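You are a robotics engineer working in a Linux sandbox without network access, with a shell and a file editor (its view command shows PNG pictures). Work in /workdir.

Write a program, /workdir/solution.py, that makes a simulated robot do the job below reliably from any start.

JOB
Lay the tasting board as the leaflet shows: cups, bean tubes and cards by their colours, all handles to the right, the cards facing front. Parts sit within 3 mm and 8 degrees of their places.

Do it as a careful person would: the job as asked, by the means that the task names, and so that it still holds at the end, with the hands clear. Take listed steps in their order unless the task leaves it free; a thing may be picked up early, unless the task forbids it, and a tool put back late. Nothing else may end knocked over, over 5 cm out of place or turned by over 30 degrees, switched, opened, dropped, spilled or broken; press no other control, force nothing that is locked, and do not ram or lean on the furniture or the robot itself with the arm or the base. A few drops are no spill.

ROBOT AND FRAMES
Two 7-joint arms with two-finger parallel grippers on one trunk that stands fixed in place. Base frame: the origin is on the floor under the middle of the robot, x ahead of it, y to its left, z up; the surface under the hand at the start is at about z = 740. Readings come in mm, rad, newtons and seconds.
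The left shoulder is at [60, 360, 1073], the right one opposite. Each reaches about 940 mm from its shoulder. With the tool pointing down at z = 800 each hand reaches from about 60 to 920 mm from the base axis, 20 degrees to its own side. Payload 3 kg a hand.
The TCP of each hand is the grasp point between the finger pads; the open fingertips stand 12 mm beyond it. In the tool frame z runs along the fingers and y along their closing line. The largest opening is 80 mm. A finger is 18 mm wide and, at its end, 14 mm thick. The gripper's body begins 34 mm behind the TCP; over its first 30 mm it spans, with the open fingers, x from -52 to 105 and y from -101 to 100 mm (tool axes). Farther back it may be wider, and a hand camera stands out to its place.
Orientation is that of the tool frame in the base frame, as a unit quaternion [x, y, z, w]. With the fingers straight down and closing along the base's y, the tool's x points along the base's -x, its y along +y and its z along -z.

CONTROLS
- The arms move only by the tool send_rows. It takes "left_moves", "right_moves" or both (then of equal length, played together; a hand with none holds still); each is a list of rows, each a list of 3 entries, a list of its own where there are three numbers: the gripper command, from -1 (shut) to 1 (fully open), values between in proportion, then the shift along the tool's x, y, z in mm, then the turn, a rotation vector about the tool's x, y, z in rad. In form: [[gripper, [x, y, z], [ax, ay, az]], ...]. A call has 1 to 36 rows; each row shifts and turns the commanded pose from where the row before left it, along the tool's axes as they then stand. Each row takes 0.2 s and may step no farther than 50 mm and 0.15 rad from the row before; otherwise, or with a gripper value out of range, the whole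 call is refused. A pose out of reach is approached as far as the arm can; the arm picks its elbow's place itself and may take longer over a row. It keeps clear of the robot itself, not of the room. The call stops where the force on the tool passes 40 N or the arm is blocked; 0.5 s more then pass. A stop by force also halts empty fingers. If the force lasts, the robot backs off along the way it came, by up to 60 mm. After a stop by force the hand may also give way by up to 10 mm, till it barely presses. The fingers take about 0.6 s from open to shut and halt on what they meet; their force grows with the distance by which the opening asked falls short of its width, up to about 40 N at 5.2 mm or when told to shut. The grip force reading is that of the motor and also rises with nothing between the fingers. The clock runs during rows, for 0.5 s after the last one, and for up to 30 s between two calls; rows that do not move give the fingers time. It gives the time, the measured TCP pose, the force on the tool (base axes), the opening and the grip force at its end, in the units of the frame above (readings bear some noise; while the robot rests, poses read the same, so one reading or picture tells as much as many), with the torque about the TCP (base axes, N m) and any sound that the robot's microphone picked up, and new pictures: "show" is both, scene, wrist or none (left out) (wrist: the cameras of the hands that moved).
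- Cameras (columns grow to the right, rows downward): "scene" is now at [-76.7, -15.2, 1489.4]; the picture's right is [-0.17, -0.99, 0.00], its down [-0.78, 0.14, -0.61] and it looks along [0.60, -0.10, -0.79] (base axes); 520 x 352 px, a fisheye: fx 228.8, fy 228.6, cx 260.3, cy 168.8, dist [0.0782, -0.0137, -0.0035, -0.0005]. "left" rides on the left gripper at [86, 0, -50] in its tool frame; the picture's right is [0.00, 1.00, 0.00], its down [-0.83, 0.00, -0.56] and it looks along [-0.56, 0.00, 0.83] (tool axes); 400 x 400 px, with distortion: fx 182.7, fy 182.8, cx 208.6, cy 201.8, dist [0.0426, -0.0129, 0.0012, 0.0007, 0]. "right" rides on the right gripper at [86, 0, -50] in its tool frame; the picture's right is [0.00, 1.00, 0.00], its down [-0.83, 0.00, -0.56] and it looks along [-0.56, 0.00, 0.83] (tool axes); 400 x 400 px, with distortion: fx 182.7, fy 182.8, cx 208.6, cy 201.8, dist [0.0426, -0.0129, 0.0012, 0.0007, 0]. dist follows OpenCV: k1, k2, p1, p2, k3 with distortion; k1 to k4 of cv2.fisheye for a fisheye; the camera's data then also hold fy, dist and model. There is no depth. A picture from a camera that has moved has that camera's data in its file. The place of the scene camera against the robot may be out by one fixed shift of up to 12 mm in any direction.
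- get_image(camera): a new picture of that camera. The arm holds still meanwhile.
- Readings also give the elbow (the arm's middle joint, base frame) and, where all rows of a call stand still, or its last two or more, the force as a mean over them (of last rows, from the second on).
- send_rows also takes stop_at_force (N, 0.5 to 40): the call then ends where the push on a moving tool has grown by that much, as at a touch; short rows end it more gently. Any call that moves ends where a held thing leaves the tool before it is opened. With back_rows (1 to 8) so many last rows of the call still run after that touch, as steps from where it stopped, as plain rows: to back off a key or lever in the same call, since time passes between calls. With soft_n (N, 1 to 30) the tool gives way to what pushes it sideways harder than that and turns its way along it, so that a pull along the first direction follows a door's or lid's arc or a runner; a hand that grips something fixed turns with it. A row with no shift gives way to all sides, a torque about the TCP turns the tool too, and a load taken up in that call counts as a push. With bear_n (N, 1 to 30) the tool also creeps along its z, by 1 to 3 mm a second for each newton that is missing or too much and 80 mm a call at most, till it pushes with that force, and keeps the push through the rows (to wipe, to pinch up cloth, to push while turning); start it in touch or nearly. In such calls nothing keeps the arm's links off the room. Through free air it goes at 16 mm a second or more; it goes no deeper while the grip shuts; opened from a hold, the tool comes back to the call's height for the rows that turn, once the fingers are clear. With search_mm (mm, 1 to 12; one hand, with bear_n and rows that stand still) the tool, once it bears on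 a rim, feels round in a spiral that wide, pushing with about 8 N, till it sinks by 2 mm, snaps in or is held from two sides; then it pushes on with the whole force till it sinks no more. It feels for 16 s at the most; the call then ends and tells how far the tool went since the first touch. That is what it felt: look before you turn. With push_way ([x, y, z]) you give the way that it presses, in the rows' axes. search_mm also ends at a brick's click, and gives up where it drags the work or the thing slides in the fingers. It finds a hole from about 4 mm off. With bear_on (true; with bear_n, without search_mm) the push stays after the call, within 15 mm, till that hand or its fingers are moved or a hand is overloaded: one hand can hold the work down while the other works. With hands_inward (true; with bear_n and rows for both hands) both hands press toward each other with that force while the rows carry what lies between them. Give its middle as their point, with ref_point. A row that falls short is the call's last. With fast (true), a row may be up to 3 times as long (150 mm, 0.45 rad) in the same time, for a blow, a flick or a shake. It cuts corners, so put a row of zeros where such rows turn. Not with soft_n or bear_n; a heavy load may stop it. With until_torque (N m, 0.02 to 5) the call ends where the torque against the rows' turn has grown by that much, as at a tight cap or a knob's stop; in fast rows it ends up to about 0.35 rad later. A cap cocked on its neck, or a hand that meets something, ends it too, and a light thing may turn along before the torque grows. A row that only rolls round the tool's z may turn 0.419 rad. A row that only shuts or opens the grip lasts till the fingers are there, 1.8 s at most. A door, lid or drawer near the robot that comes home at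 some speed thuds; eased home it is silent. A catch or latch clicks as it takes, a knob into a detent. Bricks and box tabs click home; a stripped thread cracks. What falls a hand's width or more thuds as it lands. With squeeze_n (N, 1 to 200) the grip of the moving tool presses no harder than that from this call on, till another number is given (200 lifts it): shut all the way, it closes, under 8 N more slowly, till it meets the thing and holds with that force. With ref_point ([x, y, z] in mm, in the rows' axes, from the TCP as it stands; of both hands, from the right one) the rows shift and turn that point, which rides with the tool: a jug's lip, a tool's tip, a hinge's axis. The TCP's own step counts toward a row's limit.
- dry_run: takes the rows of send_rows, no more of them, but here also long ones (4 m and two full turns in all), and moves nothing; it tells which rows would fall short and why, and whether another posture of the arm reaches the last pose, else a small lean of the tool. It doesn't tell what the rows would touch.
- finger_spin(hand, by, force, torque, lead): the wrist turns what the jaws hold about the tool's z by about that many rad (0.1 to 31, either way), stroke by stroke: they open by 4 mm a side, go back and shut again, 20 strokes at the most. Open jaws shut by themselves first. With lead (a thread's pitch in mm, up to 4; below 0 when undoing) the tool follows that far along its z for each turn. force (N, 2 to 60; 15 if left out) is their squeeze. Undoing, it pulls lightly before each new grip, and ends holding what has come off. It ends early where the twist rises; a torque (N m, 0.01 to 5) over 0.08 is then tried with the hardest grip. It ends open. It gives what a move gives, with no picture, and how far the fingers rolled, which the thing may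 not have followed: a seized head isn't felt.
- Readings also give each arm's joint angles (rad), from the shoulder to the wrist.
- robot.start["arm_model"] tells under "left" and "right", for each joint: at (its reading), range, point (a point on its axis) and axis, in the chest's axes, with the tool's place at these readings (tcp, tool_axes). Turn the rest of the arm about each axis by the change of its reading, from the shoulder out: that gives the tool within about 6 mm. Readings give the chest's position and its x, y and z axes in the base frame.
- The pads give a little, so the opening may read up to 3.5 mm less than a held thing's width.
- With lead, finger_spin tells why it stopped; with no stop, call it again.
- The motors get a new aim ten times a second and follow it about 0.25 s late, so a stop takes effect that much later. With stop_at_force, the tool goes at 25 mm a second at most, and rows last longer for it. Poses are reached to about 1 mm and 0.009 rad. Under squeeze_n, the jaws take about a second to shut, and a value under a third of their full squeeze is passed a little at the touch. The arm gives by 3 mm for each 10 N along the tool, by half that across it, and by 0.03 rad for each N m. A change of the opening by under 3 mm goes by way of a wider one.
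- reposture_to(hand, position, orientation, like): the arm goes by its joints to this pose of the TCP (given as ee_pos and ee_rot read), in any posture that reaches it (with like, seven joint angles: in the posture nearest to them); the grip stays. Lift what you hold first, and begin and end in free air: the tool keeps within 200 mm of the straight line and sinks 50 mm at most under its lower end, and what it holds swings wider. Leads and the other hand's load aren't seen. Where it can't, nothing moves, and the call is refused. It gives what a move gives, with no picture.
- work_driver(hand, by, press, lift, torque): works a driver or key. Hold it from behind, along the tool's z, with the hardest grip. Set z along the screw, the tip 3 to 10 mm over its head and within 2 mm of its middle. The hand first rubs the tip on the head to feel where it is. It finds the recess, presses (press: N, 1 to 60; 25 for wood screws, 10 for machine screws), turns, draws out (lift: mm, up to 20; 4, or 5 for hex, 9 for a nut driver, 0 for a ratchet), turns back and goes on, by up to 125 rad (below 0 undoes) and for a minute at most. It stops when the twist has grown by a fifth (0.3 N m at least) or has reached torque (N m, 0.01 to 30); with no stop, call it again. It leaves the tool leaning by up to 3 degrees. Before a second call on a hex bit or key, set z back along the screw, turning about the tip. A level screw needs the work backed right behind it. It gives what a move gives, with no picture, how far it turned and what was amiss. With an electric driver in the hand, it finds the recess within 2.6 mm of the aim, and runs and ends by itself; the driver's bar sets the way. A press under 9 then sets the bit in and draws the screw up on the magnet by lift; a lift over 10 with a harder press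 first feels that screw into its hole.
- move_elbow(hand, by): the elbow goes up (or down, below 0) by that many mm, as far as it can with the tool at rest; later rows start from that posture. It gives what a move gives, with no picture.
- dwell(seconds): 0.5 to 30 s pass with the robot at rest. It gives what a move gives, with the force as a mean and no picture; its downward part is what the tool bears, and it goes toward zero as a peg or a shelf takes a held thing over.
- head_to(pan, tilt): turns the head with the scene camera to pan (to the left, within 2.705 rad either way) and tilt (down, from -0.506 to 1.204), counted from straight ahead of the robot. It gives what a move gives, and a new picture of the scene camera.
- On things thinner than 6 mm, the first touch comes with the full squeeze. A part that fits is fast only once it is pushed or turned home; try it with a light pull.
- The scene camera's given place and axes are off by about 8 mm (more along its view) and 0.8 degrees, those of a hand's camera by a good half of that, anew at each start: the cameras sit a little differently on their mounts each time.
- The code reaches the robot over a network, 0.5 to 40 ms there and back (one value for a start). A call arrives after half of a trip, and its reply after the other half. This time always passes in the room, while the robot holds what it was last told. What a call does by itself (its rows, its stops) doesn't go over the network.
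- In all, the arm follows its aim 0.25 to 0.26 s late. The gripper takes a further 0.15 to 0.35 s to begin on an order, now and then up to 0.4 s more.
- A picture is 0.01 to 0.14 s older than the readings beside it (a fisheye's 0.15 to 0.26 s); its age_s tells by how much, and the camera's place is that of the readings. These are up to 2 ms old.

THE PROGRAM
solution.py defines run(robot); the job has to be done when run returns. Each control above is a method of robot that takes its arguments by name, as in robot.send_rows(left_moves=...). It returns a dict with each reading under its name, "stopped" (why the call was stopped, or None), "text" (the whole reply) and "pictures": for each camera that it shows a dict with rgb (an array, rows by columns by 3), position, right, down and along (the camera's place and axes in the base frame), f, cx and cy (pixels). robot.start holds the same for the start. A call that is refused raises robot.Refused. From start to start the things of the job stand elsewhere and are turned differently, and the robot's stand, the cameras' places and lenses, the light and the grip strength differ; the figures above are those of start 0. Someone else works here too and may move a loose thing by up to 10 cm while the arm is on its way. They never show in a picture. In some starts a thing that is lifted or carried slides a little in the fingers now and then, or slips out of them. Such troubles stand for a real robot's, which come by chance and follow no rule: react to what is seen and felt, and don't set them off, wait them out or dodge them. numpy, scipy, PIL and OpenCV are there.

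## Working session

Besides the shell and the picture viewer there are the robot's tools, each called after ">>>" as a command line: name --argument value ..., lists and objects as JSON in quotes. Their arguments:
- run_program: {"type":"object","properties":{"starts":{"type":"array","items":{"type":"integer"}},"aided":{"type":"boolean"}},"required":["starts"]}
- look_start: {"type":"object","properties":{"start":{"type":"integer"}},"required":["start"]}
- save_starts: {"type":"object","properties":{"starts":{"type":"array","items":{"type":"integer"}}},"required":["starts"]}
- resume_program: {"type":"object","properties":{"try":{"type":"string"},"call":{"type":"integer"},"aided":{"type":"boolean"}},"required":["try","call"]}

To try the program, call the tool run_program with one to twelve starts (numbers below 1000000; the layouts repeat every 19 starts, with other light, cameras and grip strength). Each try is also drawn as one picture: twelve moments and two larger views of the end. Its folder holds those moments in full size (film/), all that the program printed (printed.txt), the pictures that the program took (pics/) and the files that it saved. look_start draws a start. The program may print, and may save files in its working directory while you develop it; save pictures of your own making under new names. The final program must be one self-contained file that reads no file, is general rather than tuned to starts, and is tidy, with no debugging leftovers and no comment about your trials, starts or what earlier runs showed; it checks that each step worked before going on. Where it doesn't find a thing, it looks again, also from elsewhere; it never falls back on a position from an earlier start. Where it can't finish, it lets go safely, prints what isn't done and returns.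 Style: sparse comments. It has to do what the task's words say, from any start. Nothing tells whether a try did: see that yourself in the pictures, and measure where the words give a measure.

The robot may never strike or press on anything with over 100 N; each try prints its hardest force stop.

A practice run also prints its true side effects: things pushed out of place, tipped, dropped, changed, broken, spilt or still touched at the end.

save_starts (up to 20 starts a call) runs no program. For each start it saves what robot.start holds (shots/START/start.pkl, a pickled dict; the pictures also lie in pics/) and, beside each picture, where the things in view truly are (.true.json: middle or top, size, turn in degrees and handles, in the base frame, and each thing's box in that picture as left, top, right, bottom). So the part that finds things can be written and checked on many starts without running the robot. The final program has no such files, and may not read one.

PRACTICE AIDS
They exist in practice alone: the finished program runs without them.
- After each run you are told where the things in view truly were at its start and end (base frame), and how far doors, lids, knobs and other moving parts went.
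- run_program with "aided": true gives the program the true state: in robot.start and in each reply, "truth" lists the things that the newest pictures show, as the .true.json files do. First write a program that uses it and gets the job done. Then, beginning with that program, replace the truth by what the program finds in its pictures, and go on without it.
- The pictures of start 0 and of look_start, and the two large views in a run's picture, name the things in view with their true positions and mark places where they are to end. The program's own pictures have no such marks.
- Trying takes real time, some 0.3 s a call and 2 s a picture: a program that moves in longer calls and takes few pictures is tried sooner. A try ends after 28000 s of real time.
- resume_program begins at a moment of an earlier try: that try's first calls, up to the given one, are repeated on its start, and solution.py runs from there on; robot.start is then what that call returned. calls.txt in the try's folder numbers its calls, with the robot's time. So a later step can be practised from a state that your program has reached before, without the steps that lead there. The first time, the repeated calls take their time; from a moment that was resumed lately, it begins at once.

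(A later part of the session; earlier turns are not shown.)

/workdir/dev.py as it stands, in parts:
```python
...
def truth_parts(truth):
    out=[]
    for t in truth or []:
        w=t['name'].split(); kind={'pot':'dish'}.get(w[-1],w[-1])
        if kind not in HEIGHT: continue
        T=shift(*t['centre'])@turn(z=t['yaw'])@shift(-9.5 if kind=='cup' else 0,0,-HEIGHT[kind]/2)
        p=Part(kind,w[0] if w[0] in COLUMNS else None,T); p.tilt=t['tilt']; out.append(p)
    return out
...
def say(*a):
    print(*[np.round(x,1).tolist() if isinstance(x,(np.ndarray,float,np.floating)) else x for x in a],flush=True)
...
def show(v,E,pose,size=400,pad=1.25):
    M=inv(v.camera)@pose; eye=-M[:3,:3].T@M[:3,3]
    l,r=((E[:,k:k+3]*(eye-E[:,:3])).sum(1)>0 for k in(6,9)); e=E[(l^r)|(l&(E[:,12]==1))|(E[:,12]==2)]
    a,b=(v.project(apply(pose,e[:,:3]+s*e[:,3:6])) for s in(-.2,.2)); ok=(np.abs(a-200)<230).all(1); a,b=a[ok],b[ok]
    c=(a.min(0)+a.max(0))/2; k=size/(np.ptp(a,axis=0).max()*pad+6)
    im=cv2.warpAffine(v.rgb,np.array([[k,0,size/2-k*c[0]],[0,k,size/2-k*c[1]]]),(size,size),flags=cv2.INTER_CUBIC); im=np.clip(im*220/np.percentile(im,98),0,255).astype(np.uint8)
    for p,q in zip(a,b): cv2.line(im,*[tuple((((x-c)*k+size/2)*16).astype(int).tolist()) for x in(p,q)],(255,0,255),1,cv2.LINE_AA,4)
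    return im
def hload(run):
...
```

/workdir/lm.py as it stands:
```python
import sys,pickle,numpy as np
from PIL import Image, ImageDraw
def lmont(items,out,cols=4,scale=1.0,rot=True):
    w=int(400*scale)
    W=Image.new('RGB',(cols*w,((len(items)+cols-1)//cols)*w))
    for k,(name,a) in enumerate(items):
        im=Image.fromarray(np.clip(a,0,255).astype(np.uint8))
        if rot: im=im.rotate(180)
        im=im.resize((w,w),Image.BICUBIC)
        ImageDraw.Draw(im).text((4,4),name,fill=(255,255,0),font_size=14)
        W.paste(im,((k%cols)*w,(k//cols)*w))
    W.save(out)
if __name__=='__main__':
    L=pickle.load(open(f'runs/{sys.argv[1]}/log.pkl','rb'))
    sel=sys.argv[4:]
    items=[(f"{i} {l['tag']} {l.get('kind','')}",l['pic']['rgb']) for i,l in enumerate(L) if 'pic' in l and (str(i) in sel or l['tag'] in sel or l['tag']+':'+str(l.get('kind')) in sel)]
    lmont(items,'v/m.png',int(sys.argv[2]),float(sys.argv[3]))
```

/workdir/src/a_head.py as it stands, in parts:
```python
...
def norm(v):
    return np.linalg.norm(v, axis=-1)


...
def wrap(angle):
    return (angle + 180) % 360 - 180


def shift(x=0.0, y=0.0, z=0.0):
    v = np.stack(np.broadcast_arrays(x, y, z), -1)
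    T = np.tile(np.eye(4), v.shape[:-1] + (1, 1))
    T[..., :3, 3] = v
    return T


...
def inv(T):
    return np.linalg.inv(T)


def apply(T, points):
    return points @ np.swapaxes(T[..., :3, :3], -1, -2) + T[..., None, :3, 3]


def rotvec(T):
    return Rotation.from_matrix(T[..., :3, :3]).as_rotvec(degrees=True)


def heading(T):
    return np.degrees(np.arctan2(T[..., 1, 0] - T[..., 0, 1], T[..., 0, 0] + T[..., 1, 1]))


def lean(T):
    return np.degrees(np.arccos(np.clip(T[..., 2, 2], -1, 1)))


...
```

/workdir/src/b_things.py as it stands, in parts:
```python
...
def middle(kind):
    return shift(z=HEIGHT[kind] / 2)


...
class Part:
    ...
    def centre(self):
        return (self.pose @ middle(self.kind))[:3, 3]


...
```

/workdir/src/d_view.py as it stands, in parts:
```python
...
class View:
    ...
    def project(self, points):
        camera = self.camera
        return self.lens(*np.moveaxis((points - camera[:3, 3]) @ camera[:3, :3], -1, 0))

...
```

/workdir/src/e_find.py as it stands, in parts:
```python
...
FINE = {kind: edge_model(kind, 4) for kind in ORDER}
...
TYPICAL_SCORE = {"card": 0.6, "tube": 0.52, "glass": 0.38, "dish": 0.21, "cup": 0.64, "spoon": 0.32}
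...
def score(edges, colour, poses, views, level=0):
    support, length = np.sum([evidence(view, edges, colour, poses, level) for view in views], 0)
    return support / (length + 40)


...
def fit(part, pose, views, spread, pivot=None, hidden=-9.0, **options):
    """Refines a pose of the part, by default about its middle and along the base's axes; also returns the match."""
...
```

```bash
cd /workdir && export OMP_NUM_THREADS=1 && cat > /tmp/a.py <<'E'
import sys; sys.path.insert(0,'/workdir')
from dev import *
for run in ('014_start0','014_start3'):
  L,arms,sc=hload(run)
  for i,l in enumerate(L):
    if l['tag']=='put' and L[i-1]['tag']=='take':
        kind,col=l['load']; P=l['tool']@l['held']; p=Part(kind,col,P); v=l['view']; tool=l['tool']; pivot=tool@shift(z=3)
        ts=[t for t in truth_parts(l['truth']) if t.kind==kind and norm(t.centre()-p.centre())<30]
        m0=score(FINE[kind],p.paint,P[None],[v])[0]/TYPICAL_SCORE[kind]
        A,m1=fit(p,P,[v],(1,1,1,0,0,0),pivot,levels=(1,1,0,0,0))
        B,m2=fit(p,P,[v],(1.2,1,1.2,0,2,0),pivot,levels=(1,1,0,0,0))
        C,m3=fit(p,P,[v],(1.2,1,1.2,0,2,2),pivot,levels=(1,1,0,0,0))
        loc=lambda T:(inv(tool)@T@middle(kind))[:3,3]-(l['held']@middle(kind))[:3,3]
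        rv=lambda T:rotvec(inv(tool)@T@inv(l['held']))
        say(run[-1],i,kind,'truth',*([loc(ts[0].pose),wrap(heading(ts[0].pose)-heading(P)) if kind in('card','cup','spoon') else '',ts[0].tilt,int(lean(P))] if ts else ['-']),'|',int(m0*100),'|',int(m1*100),loc(A),'|',int(m2*100),loc(B),rv(B)[1],'|',int(m3*100),rv(C)[1:])
E
python /tmp/a.py
```

```text
0 61 card truth [0.1, 0.2, 0.4] -0.9 0 0 | 93 | 114 [-0.0, 0.5, 0.5] | 123 [0.4, 0.5, -0.3] -2.3 | 125 [-2.0, 1.2]
0 65 card truth [0.4, 0.3, -0.4] 0.4 0 0 | 96 | 108 [-0.4, 0.1, -0.2] | 117 [0.7, 0.2, -1.3] -1.4 | 117 [-1.3, -0.0]
0 69 card truth [-0.2, 0.2, 0.2] -0.4 0 0 | 90 | 97 [-0.3, 0.2, -0.0] | 109 [0.9, 0.6, -1.1] -2.9 | 110 [-2.7, 1.1]
0 80 tube truth [-0.4, 0.2, 0.2]  0 0 | 41 | 55 [-1.0, 0.4, 0.7] | 57 [-0.7, 0.5, 0.3] -0.8 | 57 [-0.8, 0.0]
0 91 tube truth [-0.6, -0.4, 0.6]  0 0 | 40 | 82 [-1.6, 0.2, 1.3] | 82 [-1.6, 0.3, 1.3] 0.1 | 89 [0.0, 1.0]
0 155 glass truth [-1.7, -0.7, -0.2]  1 0 | 46 | 107 [-1.0, 0.2, 0.1] | 128 [-1.0, 0.1, -0.2] -0.7 | 130 [-0.6, 1.4]
0 159 glass truth [-0.8, 0.2, -0.5]  1 0 | 87 | 107 [0.3, 0.4, -0.1] | 115 [0.3, 0.5, -0.2] -0.4 | 117 [-0.4, -0.6]
0 294 cup truth [-1.4, -0.5, -0.6] 0.3 0 0 | 37 | 52 [1.1, -0.9, -0.5] | 59 [1.7, -1.0, -0.8] 0.9 | 60 [1.4, -1.7]
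0 298 cup truth [-0.3, 0.7, -0.7] 1.4 1 0 | 53 | 62 [0.2, -0.2, -0.6] | 62 [0.2, -0.2, -0.6] -0.1 | 66 [-0.5, -1.7]
0 302 cup truth [0.2, 0.1, 0.0] 5.1 0 0 | 18 | 33 [0.8, 0.2, -1.1] | 40 [-0.4, 0.0, -0.8] -1.4 | 43 [-1.3, 1.6]
0 517 spoon truth [-0.6, 0.3, 1.1] 0.3 6 6 | 77 | 84 [0.8, -0.3, -0.2] | 86 [0.6, -0.3, 0.1] -0.7 | 86 [-0.6, 0.3]
0 532 tube truth [-0.8, 0.0, -0.2]  0 0 | 20 | 54 [-0.6, -1.0, 0.3] | 61 [-0.5, -1.0, -0.2] -1.4 | 62 [-1.4, -1.8]
0 541 cup truth [0.1, -0.4, -0.3] -0.9 0 0 | 76 | 78 [0.5, -0.0, -0.2] | 80 [-0.1, -0.0, -0.2] -1.1 | 84 [-0.6, 0.9]
0 671 glass truth [0.8, -0.0, -0.3]  0 0 | 116 | 133 [0.5, 0.0, -0.6] | 133 [0.5, 0.0, -0.6] -0.0 | 133 [0.0, -0.0]
0 675 dish truth - | 38 | 41 [-0.5, -0.0, 0.4] | 69 [-0.8, -0.2, 0.1] 2.7 | 71 [1.2, 1.0]
0 684 dish truth - | -6 | 36 [-0.2, 0.1, 1.0] | 36 [-0.3, 0.1, 0.9] -0.3 | 40 [0.1, 1.1]
3 41 card truth [-0.6, 0.1, -0.1] 0.1 0 0 | 83 | 126 [-0.4, 0.8, 0.3] | 126 [-0.4, 0.8, 0.3] -0.8 | 127 [-0.6, 0.5]
3 56 card truth [-0.1, -0.5, 1.7] -0.5 3 0 | 25 | 61 [0.4, -1.6, 2.2] | 76 [0.8, -1.3, 0.9] 2.6 | 76 [2.5, 0.7]
3 60 card truth [-0.1, 0.2, -0.1] 1.3 1 0 | 88 | 137 [0.1, 0.7, -0.6] | 145 [0.3, 0.8, -0.8] -1.3 | 145 [-1.2, -1.1]
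3 75 card truth [-0.0, 0.1, 0.1] 0.5 0 0 | 74 | 141 [-1.4, -0.8, 0.7] | 143 [-1.1, -0.8, 0.3] -0.9 | 143 [-0.9, -0.1]
3 121 card truth [5.2, -0.0, 10.1] -0.3 2 0 | 30 | 38 [0.0, 0.4, 0.4] | 41 [0.9, 0.4, 0.6] 1.5 | 55 [1.1, 1.5]
3 161 card truth [-2.4, -0.6, 0.9] 1.8 1 0 | 55 | 127 [-2.0, -0.8, 1.6] | 132 [-2.0, -0.8, 1.4] -1.1 | 137 [-0.8, -1.3]
3 317 card truth [-3.6, -0.3, 1.8] -8.8 7 0 | 34 | 38 [-0.5, -0.2, -0.0] | 80 [-4.3, -1.9, 1.1] -5.3 | 70 [-1.6, 4.7]
3 339 card truth [-0.2, -0.1, 0.8] 1.0 1 0 | 41 | 52 [-0.9, -0.4, 0.2] | 52 [-0.7, -0.4, 0.4] -1.0 | 62 [-1.2, -0.9]
3 352 tube truth [0.2, -0.0, 0.2]  0 0 | 46 | 54 [-1.1, 0.2, 0.9] | 64 [-0.4, 0.2, -0.0] -2.1 | 73 [-2.6, 1.6]
3 362 tube truth [-0.6, 0.0, 0.2]  0 0 | 1 | 50 [-1.6, 0.4, -0.2] | 58 [-1.4, 0.3, -0.8] -1.7 | 58 [-1.7, 0.3]
3 366 tube truth [-0.5, 0.2, 0.6]  0 0 | 34 | 63 [-1.4, 0.5, 0.7] | 67 [-1.3, 0.4, 0.2] -1.2 | 67 [-1.2, -0.2]
3 451 glass truth [-0.8, 0.2, -0.4]  0 0 | 50 | 87 [-1.1, 0.5, 0.4] | 100 [-0.7, 0.2, -0.2] -0.5 | 121 [-0.4, -4.0]
3 455 glass truth [3.6, 0.6, -4.0]  0 0 | 5 | 45 [1.4, -0.5, 0.9] | 58 [1.7, 0.2, -0.8] 3.0 | 94 [3.2, -1.5]
3 459 dish truth [-5.5, -0.3, -3.3]  9 0 | -34 | -57 [-0.9, -1.1, -0.5] | 48 [-0.7, -1.2, 0.5] 1.0 | -82 [-0.8, -1.2]
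3 474 dish truth [0.0, -0.9, -2.9]  9 0 | 11 | 108 [-1.5, -0.3, -1.3] | 146 [-2.4, -0.1, -0.0] -2.6 | 163 [-2.6, 2.2]
3 478 cup truth [1.2, 0.7, -0.4] -2.6 0 0 | 17 | 26 [-0.1, -0.5, -0.5] | 26 [-0.2, -0.5, -0.5] -0.2 | 26 [-0.2, 0.9]
3 486 cup truth [-0.9, 0.9, -0.2] -3.2 1 0 | 33 | 53 [-0.2, 1.1, -0.8] | 58 [-0.4, 0.8, 0.1] -2.3 | 53 [-0.6, 0.8]
3 490 cup truth [-0.8, -0.3, 0.6] -1.5 0 0 | 39 | 50 [-0.7, -0.5, 0.2] | 53 [-1.4, -0.5, 0.5] -0.9 | 53 [-0.5, 0.6]
3 499 cup truth [-2.0, 0.4, 1.1] -2.0 1 0 | 23 | 34 [-1.5, 0.1, 0.9] | 43 [-1.8, 0.7, -0.6] -2.0 | 44 [-2.4, 0.8]
3 509 card truth [-1.6, 0.2, 0.1] 2.5 6 0 | 30 | 48 [0.4, 0.7, 0.1] | 68 [-2.5, 1.7, 0.7] -5.1 | 71 [-5.5, -0.9]
3 522 card truth [-0.5, 0.7, -0.2] -0.7 1 0 | 35 | 79 [-0.1, 1.4, 0.6] | 83 [0.1, 1.5, 0.4] -1.6 | 85 [-1.8, 1.1]
3 537 card truth [0.6, 0.2, 1.0] 0.3 90 90 | 90 | 139 [0.3, 0.6, -0.3] | 148 [0.4, 0.7, -0.3] 1.0 | 149 [1.0, -0.3]
3 552 glass truth [0.9, -0.2, -0.9]  0 0 | 90 | 112 [1.0, 0.4, -0.7] | 113 [1.0, 0.3, -0.7] -0.3 | 112 [-0.1, 1.7]
3 562 cup truth [-2.5, 0.2, 1.9] 4.5 0 0 | 38 | 70 [2.6, 1.2, -1.1] | 72 [2.7, 1.1, -1.1] 0.4 | 73 [0.4, 2.5]
3 617 spoon truth [-1.3, 0.5, 0.9] 1.1 12 11 | 43 | 103 [-1.3, 0.3, 0.1] | 102 [-1.1, 0.3, -0.1] 0.1 | 99 [0.4, -1.0]
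3 851 card truth [-1.4, 0.0, 0.9] -0.4 1 0 | 46 | 124 [0.4, -0.9, 0.5] | 134 [0.3, -0.9, 0.7] -2.9 | 135 [-3.2, -0.2]
3 868 card truth [1.1, 0.3, -1.3] 0.5 1 0 | 100 | 135 [0.6, -0.7, -0.7] | 136 [0.2, -0.6, -0.3] 0.4 | 137 [0.1, -0.6]
```

```bash
cd /workdir && export OMP_NUM_THREADS=1 && cat > /tmp/a.py <<'E'
import sys; sys.path.insert(0,'/workdir')
from dev import *
it=[]
for run,ids in (('014_start0',(294,302,80,675)),('014_start3',(478,486,562,362,459,474,455,121))):
  L,arms,sc=hload(run)
  for i in ids:
    l=L[i]; kind,col=l['load']; P=l['tool']@l['held']
    it.append((f'{i}',show(l['view'],FINE[kind],P,pad=1.35)))
lmont(it,'v/m.png',4,1.0)
E
python /tmp/a.py
```

```text
(no output)
```

View /workdir/v/m.png

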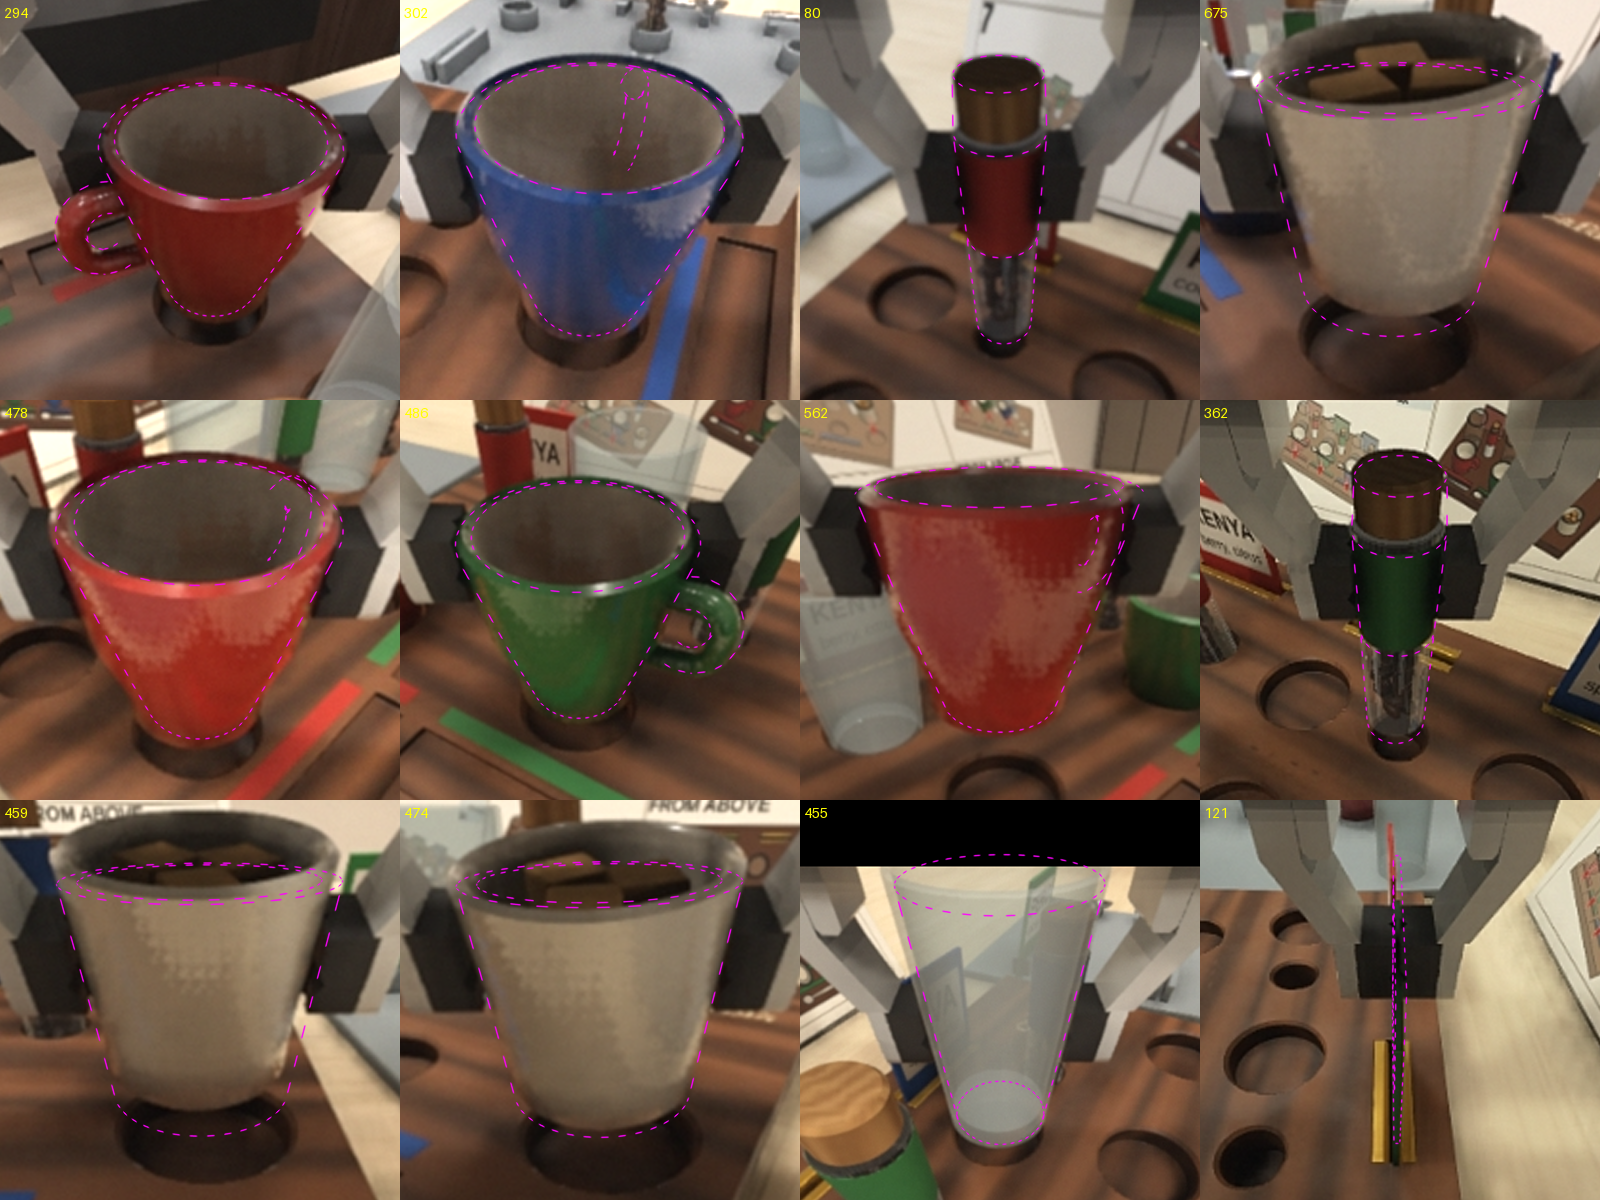

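```bash
cd /workdir && sed -n '300,660p' runs/014_start0/trace.txt | grep -v "measure.*\(card\|cup\|tube\|glass\)" | cut -c1-150 | awk 'NR<150'
```

```text
!! the dish is not where it should be
  measure 255 dish 115 [811.2, 343.1, 733.2] d [0.4, 0.0]
== plan dish left contact [0.0, 0.0, 29.0] tilt 11.5 15.0 cost 3.6 seat shun 18 took 0.6 real 1046
   sight 256 dish m 66 d [3.7, 0.8]
   down -3.7 [-0.3, -0.6, -0.7] 
!! something is in the way at the dish
  measure 261 dish 113 [811.0, 343.0, 733.6] d [3.6, 0.7]
== plan dish left contact [0.0, 0.0, 29.0] tilt 5.6 15.0 cost 3.8 seat shun 19 took 0.7 real 1067
   sight 262 dish m 84 d [3.3, 0.5]
   down -4.7 [-0.3, 0.5, -0.8] 
!! something is in the way at the dish
  measure 267 dish 117 [811.3, 343.2, 733.5] d [3.6, 0.5]
== plan dish left contact [0.0, 0.0, 29.0] tilt 22.6 30.0 cost 3.9 seat shun 20 took 0.6 real 1092
   sight 268 dish m 95 d [6.1, 0.3]
!! the dish is not where it should be
  measure 273 dish 119 [811.5, 343.1, 733.1] d [0.5, 0.1]
== plan dish left contact [0.0, 0.0, 29.0] tilt 22.6 30.0 cost 3.9 seat shun 20 took 0.6 real 1106
   sight 274 dish m 87 d [6.3, 0.5]
!! the dish is not where it should be
  measure 279 dish 118 [811.6, 343.1, 732.4] d [0.7, 0.0]
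== plan dish left contact [0.0, 0.0, 29.0] tilt 22.6 30.0 cost 3.9 seat shun 20 took 0.7 real 1119
   sight 280 dish m 87 d [5.8, 0.6]
!! the dish is not where it should be
  measure 285 dish 117 [811.6, 343.0, 732.8] d [0.4, 0.0]
== plan red cup left contact [0.0, 0.0, 46.0] tilt 0.0 0.0 cost 2.2 seat shun 20 took 0.8 real 1134
   sight 286 red cup m 102 d [0.2, 0.4]
   down -2.8 [0.0, 0.0, 0.2] 
!! something is in the way at the red cup
  measure 291 dish 105 [810.8, 343.5, 735.7] d [3.0, 0.8]
== plan red cup left contact [0.0, 0.0, 46.0] tilt 0.0 0.0 cost 2.3 seat shun 21 took 1.0 real 1154
   sight 292 red cup m 100 d [0.5, 0.8]
   down -1.8 [-0.5, -0.5, 0.7] 
   sight 293 red cup m 65 d [0.3, 0.2]
   load 294 m [42, 42, 42, 42, 42, 51] d [0.0, 0.0, 0.0] 0.0 w 54.5
   board fit 1 63 [0.3, -0.3]
   down 3.1 [-0.5, 0.1, 0.7] stopped in row 9 (left hand): 
   sight 295 red cup m 65 d [0.6, 1.4]
== plan green cup left contact [0.0, 0.0, 46.0] tilt 0.0 0.0 cost 2.5 seat shun 21 took 0.4 real 1184
   sight 296 green cup m 97 d [0.2, 0.3]
   down 2.1 [0.2, 0.5, -0.5] 
   sight 297 green cup m 59 d [0.5, 1.3]
   load 298 m [61, 61, 61, 61, 61, 64] d [0.0, 0.0, 0.0] 0.0 w 54.8
   board fit 1 64 [-0.3, -0.3]
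   down 3.4 [-0.5, 0.2, 0.3] stopped in row 9 (left hand): 
   sight 299 green cup m 108 d [0.5, 2.1]
== plan blue cup left contact [0.0, 0.0, 41.0] tilt 0.0 0.0 cost 2.2 seat shun 21 took 0.3 real 1214
   sight 300 blue cup m 92 d [0.5, 1.1]
   down 0.1 [0.7, -0.8, -0.6] 
   sight 301 blue cup m 40 d [0.6, 3.7]
   load 302 m [40, 40, 39, 40, 39, 44] d [-1.1, 0.2, -0.8] 3.4 w 55.1
   board fit 1 68 [-0.2, 0.2]
   down 4.2 [1.1, -1.1, 1.0] stopped in row 9 (left hand): 
   sight 303 blue cup m 87 d [0.4, 7.5]
== plan blue cup right contact [0.0, 0.0, 41.0] tilt 0.0 0.0 cost 0.1 seat shun 21 took 0.6 real 1253
   sight 309 blue cup m 96 d [0.1, 0.9]
   down -5.4 [-0.4, 0.1, -0.3] 
!! something is in the way at the blue cup
== plan blue cup right contact [0.0, 0.0, 41.0] tilt 0.0 0.0 cost 0.1 seat shun 22 took 0.6 real 1270
   sight 315 blue cup m 89 d [0.2, 0.1]
   down -4.8 [-0.7, 0.3, 0.0] 
!! something is in the way at the blue cup
== plan blue cup right contact [0.0, 0.0, 30.0] tilt 0.0 0.0 cost 0.7 seat shun 23 took 0.8 real 1290
   sight 321 blue cup m 94 d [0.2, 0.7]
   down -4.8 [0.4, -1.2, -0.3] 
!! something is in the way at the blue cup
== plan blue cup right contact [0.0, 0.0, 30.0] tilt 0.0 0.0 cost 0.7 seat shun 24 took 0.7 real 1311
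   sight 327 blue cup m 85 d [0.1, 0.2]
   down -4.9 [0.5, 0.3, 0.4] 
!! something is in the way at the blue cup
== plan blue cup right contact [0.0, 0.0, 41.0] tilt 15.0 15.0 cost 0.8 seat shun 25 took 0.8 real 1333
   sight 333 blue cup m 87 d [0.2, 0.8]
   down -5.4 [-0.4, 1.5, 0.1] 
!! something is in the way at the blue cup
== plan blue cup right contact [0.0, 0.0, 41.0] tilt 30.0 30.0 cost 1.0 seat shun 27 took 2.4 real 1360
   sight 339 blue cup m 66 d [0.7, 0.5]
   down -5.8 [-1.0, 0.0, -0.3] 
!! something is in the way at the blue cup
== plan blue cup right contact [0.0, 0.0, 41.0] tilt 30.0 30.0 cost 1.0 seat shun 29 took 2.3 real 1385
   sight 345 blue cup m 57 d [0.2, 0.5]
   down -5.6 [-0.8, -0.1, -0.5] 
!! something is in the way at the blue cup
== plan blue cup right contact [0.0, 0.0, 41.0] tilt 30.0 30.0 cost 1.2 seat shun 30 took 0.8 real 1406
   sight 351 blue cup m 55 d [0.4, 0.6]
   down -5.5 [0.1, 0.2, 0.3] 
!! something is in the way at the blue cup
== plan blue cup right contact [0.0, 0.0, 46.0] tilt 0.0 0.0 cost 1.2 seat shun 31 took 1.0 real 1429
   sight 357 blue cup m 92 d [0.4, 0.0]
   down -5.1 [0.5, -1.0, 0.6] 
!! something is in the way at the blue cup
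== plan spoon right contact [-8.0, 0.0, 2.2] tilt 10.5 0.0 cost 0.5 HALT shun 32 took 0.9 real 1453
   sight 363 spoon m 57 d [0.3, 2.3]
!! the spoon is not where it should be
  measure 368 spoon 65 [728.5, -411.0, 747.0] d [2.7, 4.4]
  measure 368 spoon 91 [713.6, -453.4, 756.8] d [0.9, 0.4]
  measure 368 spoon 100 [594.8, -453.3, 756.4] d [0.5, 0.3]
== plan spoon right contact [-8.0, 0.0, 2.2] tilt 10.5 0.0 cost 0.5 HALT shun 32 took 0.7 real 1464
   sight 369 spoon m 56 d [2.0, 2.7]
   down 2.4 [0.6, 0.7, 0.0] stopped in row 6 (right hand):
   sight 370 spoon m 85 d [1.4, 3.6]
!! the right hand holds nothing
  measure 375 spoon 73 [726.5, -406.4, 743.8] d [5.2, 11.2]
  measure 375 spoon 64 [712.7, -447.0, 756.4] d [6.5, 0.3]
  measure 375 spoon 102 [594.4, -453.3, 756.0] d [0.6, 0.1]
  search spoon [(79, 725, -378, 746, 18), (66, 712, -458, 757, 0), (61, 594, -308, 755, 0), (52, 719, -447, 741, 0), (49, 773, -466, 748, 10), (44, 76
  measure 380 spoon 72 [722.4, -381.1, 744.0] d [4.5, 12.3]
  measure 385 spoon 88 [712.5, -457.7, 756.0] d [0.9, 0.7]
  measure 390 spoon 66 [594.9, -304.8, 756.0] d [3.3, 0.7]
  measure 395 spoon 60 [721.0, -444.1, 747.5] d [7.3, 13.7]
  measure 400 spoon 38 [771.9, -466.3, 749.7] d [1.5, 0.1]
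== plan spoon right contact [-8.0, 0.0, 2.2] tilt 29.2 0.0 cost 1.0 HALT shun 33 took 0.4 real 1535
   sight 401 spoon m 57 d [2.2, 3.2]
!! the spoon is not where it should be
  measure 406 spoon 83 [722.0, -380.4, 743.3] d [1.2, 2.4]
  measure 406 spoon 65 [712.2, -458.0, 756.9] d [1.0, 1.0]
  measure 406 spoon 103 [594.1, -453.4, 755.9] d [0.3, 0.1]
== plan spoon right contact [-8.0, 0.0, 2.2] tilt 29.2 0.0 cost 0.9 HALT shun 33 took 0.8 real 1547
   sight 407 spoon m 64 d [2.4, 4.9]
   down 6.4 [-0.2, -0.1, -0.1] stopped in row 10 (right hand)
!! something is in the way at the spoon
  measure 412 spoon 88 [724.0, -384.3, 744.3] d [2.6, 4.1]
  measure 412 spoon 71 [712.5, -457.9, 757.1] d [0.4, 0.3]
  measure 412 spoon 105 [594.5, -453.3, 756.5] d [0.7, 0.1]
== plan spoon right contact [4.0, 0.0, 2.2] tilt 29.2 0.0 cost 2.0 HALT shun 34 took 0.5 real 1566
   sight 413 spoon m 79 d [2.2, 5.0]
   down 11.1 [-0.8, 0.3, 1.2] stopped in row 10 (right hand)
!! something is in the way at the spoon
  measure 418 spoon 91 [724.4, -384.4, 744.3] d [1.9, 4.5]
  measure 418 spoon 64 [712.5, -457.6, 757.5] d [0.5, 0.1]
  measure 418 spoon 108 [594.8, -453.2, 756.4] d [0.3, 0.1]
== plan spoon right contact [16.0, 0.0, 2.2] tilt 29.2 0.0 cost 2.3 HALT shun 35 took 0.6 real 1587
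   sight 419 spoon m 81 d [3.4, 3.9]
   down 17.2 [-0.8, -1.2, 0.3] stopped in row 10 (right hand)
!! something is in the way at the spoon
  measure 424 spoon 85 [724.4, -383.6, 743.9] d [4.3, 6.0]
  measure 424 spoon 93 [713.4, -453.5, 757.0] d [4.3, 6.9]
  measure 424 spoon 105 [595.0, -453.4, 756.0] d [0.6, 0.3]
== plan spoon right contact [-8.0, 0.0, 2.2] tilt 29.2 0.0 cost 4.2 HALT shun 36 took 0.7 real 1608
   sight 425 spoon m 31 d [2.3, 2.0]
!! the spoon is not where it should be
  measure 430 spoon 81 [724.1, -382.7, 744.2] d [1.0, 1.4]
  measure 430 spoon 92 [713.5, -453.3, 757.1] d [0.2, 0.0]
  measure 430 spoon 107 [595.2, -453.3, 755.9] d [0.3, 0.1]
== plan spoon right contact [-8.0, 0.0, 2.2] tilt 29.2 0.0 cost 4.1 HALT shun 36 took 0.7 real 1629
   sight 431 spoon m 34 d [2.8, 0.1]
!! the spoon is not where it should be
  measure 436 spoon 81 [724.4, -383.2, 744.4] d [0.7, 1.2]
  measure 436 spoon 98 [713.6, -453.6, 756.3] d [0.8, 0.0]
  measure 436 spoon 111 [595.2, -453.2, 756.4] d [0.5, 0.2]
== plan spoon right contact [-8.0, 0.0, 2.2] tilt 29.2 0.0 cost 4.0 HALT shun 36 took 0.6 real 1645
```

```bash
cd /workdir && export OMP_NUM_THREADS=1 && cat > /tmp/a.py <<'E'
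import sys; sys.path.insert(0,'/workdir')
from dev import *
L,arms,sc=hload('014_start0')
it=[]
for i in (364,365,366,367,368,369):
    l=L[i]; im=l['pic']['rgb'].copy()
    for k,c,P in l['parts']:
        if k=='spoon' and P is not None:
            for u in l['view'].project(apply(P,np.array([[-50,0,3],[52,0,3.]]))): cv2.circle(im,tuple(u.round().astype(int).tolist()),2,(255,0,255),-1)
    it.append((str(i),im))
lmont(it,'v/m.png',3,1.4)
E
python /tmp/a.py
```

```text
(no output)
```

View /workdir/v/m.png

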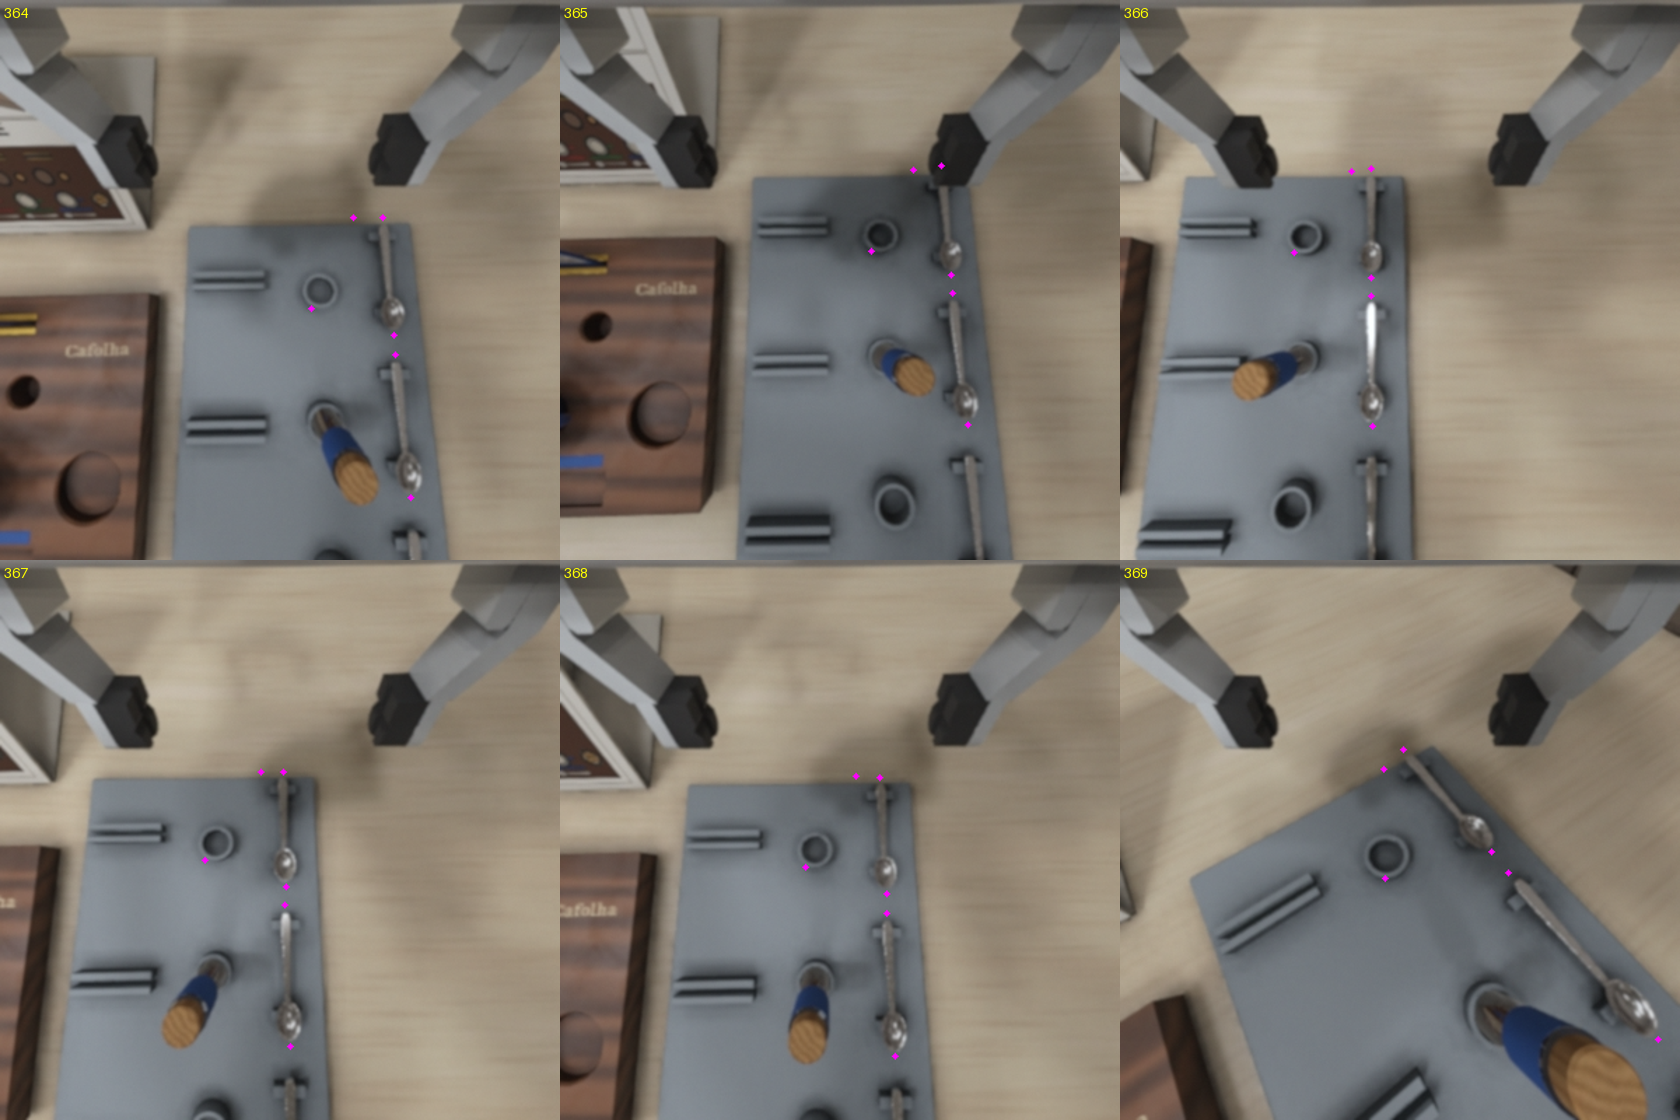

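```bash
cd /workdir && grep -n "plan\|!!" runs/014_start3/trace.txt | cut -c1-135 | sed 's/ shun.*real/ r/; s/== plan //; s/contact //' | awk 'NR>28' | head -150 | cut -c1-100 | paste - - | cut -c1-200
```

```text
304:!! something is in the way at the blue card	310:blue card right [0.0, 0.0, 56.0] tilt 40.0 40.0 cost 3.9 seat r 1386
313:!! something is in the way at the blue card	319:blue card right [0.0, 0.0, 52.0] tilt 0.0 0.0 cost 4.2 seat r 1405
322:!! something is in the way at the blue card	328:blue card right [0.0, 0.0, 56.0] tilt 15.0 15.0 cost 4.6 seat r 1423
331:!! something is in the way at the blue card	337:blue card right [0.0, 0.0, 56.0] tilt 15.0 15.0 cost 4.3 seat r 1442
365:!! the blue card does not go down	372:blue card right [0.0, 0.0, 52.0] tilt 30.0 30.0 cost 6.1 seat r 1595
376:!! the blue card is not where it should be	382:blue card right [0.0, 0.0, 52.0] tilt 30.0 30.0 cost 6.1 seat r 1618
398:red tube right [0.0, 0.0, 64.0] tilt 15.0 15.0 cost 2.6 seat r 1686	400:!! the red tube is not where it should be
406:red tube right [0.0, 0.0, 64.0] tilt 15.0 15.0 cost 2.6 seat r 1698	414:green tube right [0.0, 0.0, 64.0] tilt 0.0 0.0 cost 1.7 seat r 1730
416:!! the green tube is not where it should be	421:green tube right [0.0, 0.0, 64.0] tilt 0.0 0.0 cost 1.7 seat r 1741
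429:blue tube right [0.0, 0.0, 64.0] tilt 0.0 0.0 cost 0.9 seat r 1768	437:glass left [0.0, 0.0, 56.0] tilt 0.0 0.0 cost 0.5 seat r 1794
440:!! something is in the way at the glass	451:glass left [0.0, 0.0, 56.0] tilt 0.0 0.0 cost 0.5 seat r 1849
454:!! something is in the way at the glass	461:glass left [0.0, 0.0, 56.0] tilt 0.0 0.0 cost 0.5 seat r 1866
464:!! something is in the way at the glass	471:glass left [0.0, 0.0, 56.0] tilt 0.0 0.0 cost 0.5 seat r 1885
474:!! something is in the way at the glass	481:glass left [0.0, 0.0, 56.0] tilt 0.0 0.0 cost 0.5 seat r 1903
484:!! something is in the way at the glass	491:glass left [0.0, 0.0, 56.0] tilt 0.0 0.0 cost 0.7 seat r 1921
494:!! something is in the way at the glass	501:glass left [0.0, 0.0, 56.0] tilt 0.0 0.0 cost 0.6 seat r 1942
504:!! something is in the way at the glass	511:glass left [0.0, 0.0, 56.0] tilt 0.0 0.0 cost 0.7 seat r 1964
514:!! something is in the way at the glass	521:glass left [0.0, 0.0, 56.0] tilt 0.0 0.0 cost 1.0 seat r 1987
524:!! something is in the way at the glass	531:glass left [0.0, 0.0, 42.0] tilt 0.0 0.0 cost 1.3 seat r 2009
534:!! something is in the way at the glass	541:glass left [0.0, 0.0, 56.0] tilt 0.0 0.0 cost 0.8 seat r 2032
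543:!! the glass is not where it should be	547:glass left [0.0, 0.0, 56.0] tilt 0.0 0.0 cost 0.8 seat r 2045
555:glass left [0.0, 0.0, 42.0] tilt 0.0 0.0 cost 1.9 seat r 2067	563:dish left [0.0, 0.0, 29.0] tilt 6.0 15.0 cost 2.4 seat r 2091
591:!! the dish does not go down	594:dish left [0.0, 0.0, 29.0] tilt 6.8 15.0 cost 2.5 seat r 2237
602:red cup left [0.0, 0.0, 41.0] tilt 0.0 0.0 cost 0.9 seat r 2267	622:green cup left [0.0, 0.0, 46.0] tilt 0.0 0.0 cost 2.4 seat r 2340
630:blue cup left [0.0, 0.0, 46.0] tilt 15.0 15.0 cost 2.6 seat r 2367	646:blue cup left [0.0, 0.0, 46.0] tilt 15.0 15.0 cost 1.0 seat r 2409
654:!! no way was found to move the spoon	655:!! no way was found to move the spoon
656:!! no way was found to move the spoon	669:green card left [0.0, 0.0, 56.0] tilt 15.6 15.0 cost 8.5 seat r 2477
676:!! the board is not where the left hand expects it	687:green card left [0.0, 0.0, 56.0] tilt 15.5 15.0 cost 8.4 seat r 2528
715:!! the green card does not go down	723:green card right [0.0, 0.0, 33.0] tilt 20.8 0.0 cost 2.8 HALT r 2662
739:!! no way was found to move the green card	740:glass left [0.0, 0.0, 56.0] tilt 0.0 0.0 cost 0.8 seat r 2714
742:!! the glass is not where it should be	745:glass left [0.0, 0.0, 56.0] tilt 0.0 0.0 cost 0.8 seat r 2727
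753:red cup left [0.0, 0.0, 41.0] tilt 15.0 15.0 cost 0.5 seat r 2752	755:!! the red cup is not where it should be
763:red cup left [0.0, 0.0, 41.0] tilt 15.0 15.0 cost 0.8 seat r 2764	791:!! the red cup does not go down
816:spoon right [4.0, 0.0, 2.2] tilt 0.0 12.0 cost 5.3 seat r 2954	824:!! the right arm stopped: stopped in row 19 (right hand): the arm was blocked; the commanded pos
825:!! the right arm stopped: stopped in row 2 (right hand): the arm was blocked; the commanded pose	826:!! the right arm stopped: stopped in row 4 (right hand): the arm was blocked; the commanded pos
827:!! the right arm stopped: stopped in row 2 (right hand): the arm was blocked (forearm on somethi	837:spoon left [26.0, 0.0, 2.2] tilt 0.0 6.0 cost 4.8 seat r 3006
840:!! something is in the way at the spoon	850:spoon left [37.0, 0.0, 2.2] tilt 0.0 6.0 cost 5.1 seat r 3043
853:!! something is in the way at the spoon	863:spoon left [26.0, 0.0, 2.2] tilt 0.0 6.0 cost 6.6 seat r 3078
866:!! something is in the way at the spoon	876:spoon left [37.0, 0.0, 2.2] tilt 0.0 6.0 cost 7.4 seat r 3111
879:!! something is in the way at the spoon	889:spoon left [26.0, 0.0, 2.2] tilt 0.0 0.0 cost 10.4 HALT r 3159
892:!! something is in the way at the spoon	902:spoon left [37.0, 0.0, 2.2] tilt 0.0 0.0 cost 10.8 HALT r 3198
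905:!! something is in the way at the spoon	915:spoon left [26.0, 0.0, 2.2] tilt 0.0 0.0 cost 12.0 HALT r 3232
918:!! something is in the way at the spoon	928:spoon left [37.0, 0.0, 2.2] tilt 0.0 0.0 cost 12.5 HALT r 3269
931:!! something is in the way at the spoon	941:spoon left [26.0, 0.0, 2.2] tilt 0.0 0.0 cost 16.3 HALT r 3314
944:!! something is in the way at the spoon	954:spoon left [37.0, 0.0, 2.2] tilt 0.0 6.0 cost 18.7 seat r 3357
957:!! something is in the way at the spoon	967:spoon left [26.0, 0.0, 2.2] tilt 0.0 0.0 cost 17.5 HALT r 3400
970:!! something is in the way at the spoon	980:spoon left [37.0, 0.0, 2.2] tilt 0.0 0.0 cost 18.2 HALT r 3445
983:!! something is in the way at the spoon	993:spoon left [37.0, 0.0, 2.2] tilt 0.0 6.0 cost 24.6 seat r 3487
996:!! something is in the way at the spoon	1006:spoon left [26.0, 0.0, 2.2] tilt 0.0 12.0 cost 23.9 seat r 3527
1009:!! something is in the way at the spoon	1019:spoon left [26.0, 0.0, 2.2] tilt 0.0 0.0 cost 24.1 HALT r 3570
1022:!! something is in the way at the spoon	1032:spoon left [37.0, 0.0, 2.2] tilt 0.0 0.0 cost 24.2 HALT r 3614
1035:!! something is in the way at the spoon	1045:spoon left [37.0, 0.0, 2.2] tilt 0.0 6.0 cost 29.7 seat r 3656
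1048:!! something is in the way at the spoon	1058:spoon left [26.0, 0.0, 2.2] tilt 0.0 12.0 cost 31.0 seat r 3692
1061:!! something is in the way at the spoon	1071:spoon left [26.0, 0.0, 2.2] tilt 0.0 0.0 cost 29.1 HALT r 3727
1074:!! something is in the way at the spoon	1084:!! no way was found to move the spoon
1101:green card left [0.0, 0.0, 56.0] tilt 55.0 35.0 cost 52.4 seat r 3792	1130:green card left [0.0, 0.0, 56.0] tilt 15.0 15.0 cost 7.4 seat r 3882
1153:spoon left [37.0, 0.0, 2.2] tilt 0.0 0.0 cost 30.5 HALT r 4013	1156:!! something is in the way at the spoon
1166:spoon left [26.0, 0.0, 2.2] tilt 0.0 0.0 cost 33.9 HALT r 4060	1168:!! the left arm stopped: stopped in row 6 (left hand): the force on the tool passed its limit a
1178:spoon left [26.0, 0.0, 2.2] tilt 0.0 0.0 cost 34.6 HALT r 4092	1181:!! something is in the way at the spoon
1191:spoon left [37.0, 0.0, 2.2] tilt 0.0 0.0 cost 33.9 HALT r 4124	1194:!! something is in the way at the spoon
1204:spoon left [26.0, 0.0, 2.2] tilt 0.0 0.0 cost 35.1 HALT r 4160	1207:!! something is in the way at the spoon
1217:spoon left [37.0, 0.0, 2.2] tilt 0.0 0.0 cost 35.9 HALT r 4197	1220:!! something is in the way at the spoon
1229:spoon right [32.0, 0.0, 2.2] tilt 0.0 6.0 cost 16.2 seat r 4223	1230:!! the right arm stopped: stopped in row 24 (right hand): the arm was blocked; the commanded po
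1233:!! no way was found to move the spoon	1234:spoon right [32.0, 0.0, 2.2] tilt 0.0 6.0 cost 27.5 seat r 4246
1239:!! the right arm stopped: stopped in row 3 (right hand): the arm was blocked (forearm on someth	1240:!! the right arm stopped: stopped in row 2 (right hand): the arm was blocked; the commanded po
1241:!! the right arm stopped: stopped in row 2 (right hand): the arm was blocked; the commanded pos	1244:spoon right [32.0, 0.0, 2.2] tilt 0.2 6.0 cost 33.5 seat r 4277
1245:!! the right arm stopped: stopped in row 5 (right hand): the arm was blocked; the commanded pos	1248:spoon right [32.0, 0.0, 2.2] tilt 0.2 6.0 cost 33.5 seat r 4294
1249:!! the right arm stopped: stopped in row 4 (right hand): the arm was blocked; the commanded pos	1252:spoon right [32.0, 0.0, 2.2] tilt 0.2 6.0 cost 33.5 seat r 4312
1253:!! the right arm stopped: stopped in row 4 (right hand): the arm was blocked; the commanded pos	1256:spoon right [32.0, 0.0, 2.2] tilt 0.2 6.0 cost 33.5 seat r 4329
1257:!! the right arm stopped: stopped in row 4 (right hand): the arm was blocked; the commanded pos	1260:spoon right [32.0, 0.0, 2.2] tilt 0.2 6.0 cost 33.5 seat r 4345
1262:!! the right arm stopped: stopped in row 5 (right hand): the arm was blocked; the commanded pos	1265:spoon right [32.0, 0.0, 2.2] tilt 0.2 6.0 cost 33.5 seat r 4361
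1266:!! the right arm stopped: stopped in row 26 (right hand): the arm was blocked; the commanded po	1269:spoon right [32.0, 0.0, 2.2] tilt 0.2 6.0 cost 33.5 seat r 4381
1271:!! the right arm stopped: stopped in row 3 (right hand): the arm was blocked (forearm on someth	1274:spoon right [32.0, 0.0, 2.2] tilt 0.2 6.0 cost 33.5 seat r 4399
1275:!! the right arm stopped: stopped in row 28 (right hand): the arm was blocked (forearm on somet	1278:spoon right [32.0, 0.0, 2.2] tilt 0.2 6.0 cost 33.5 seat r 4412
1280:!! the right arm stopped: stopped in row 3 (right hand): the arm was blocked; the commanded pos	1281:!! the right arm stopped: stopped in row 2 (right hand): the arm was blocked; the commanded po
```

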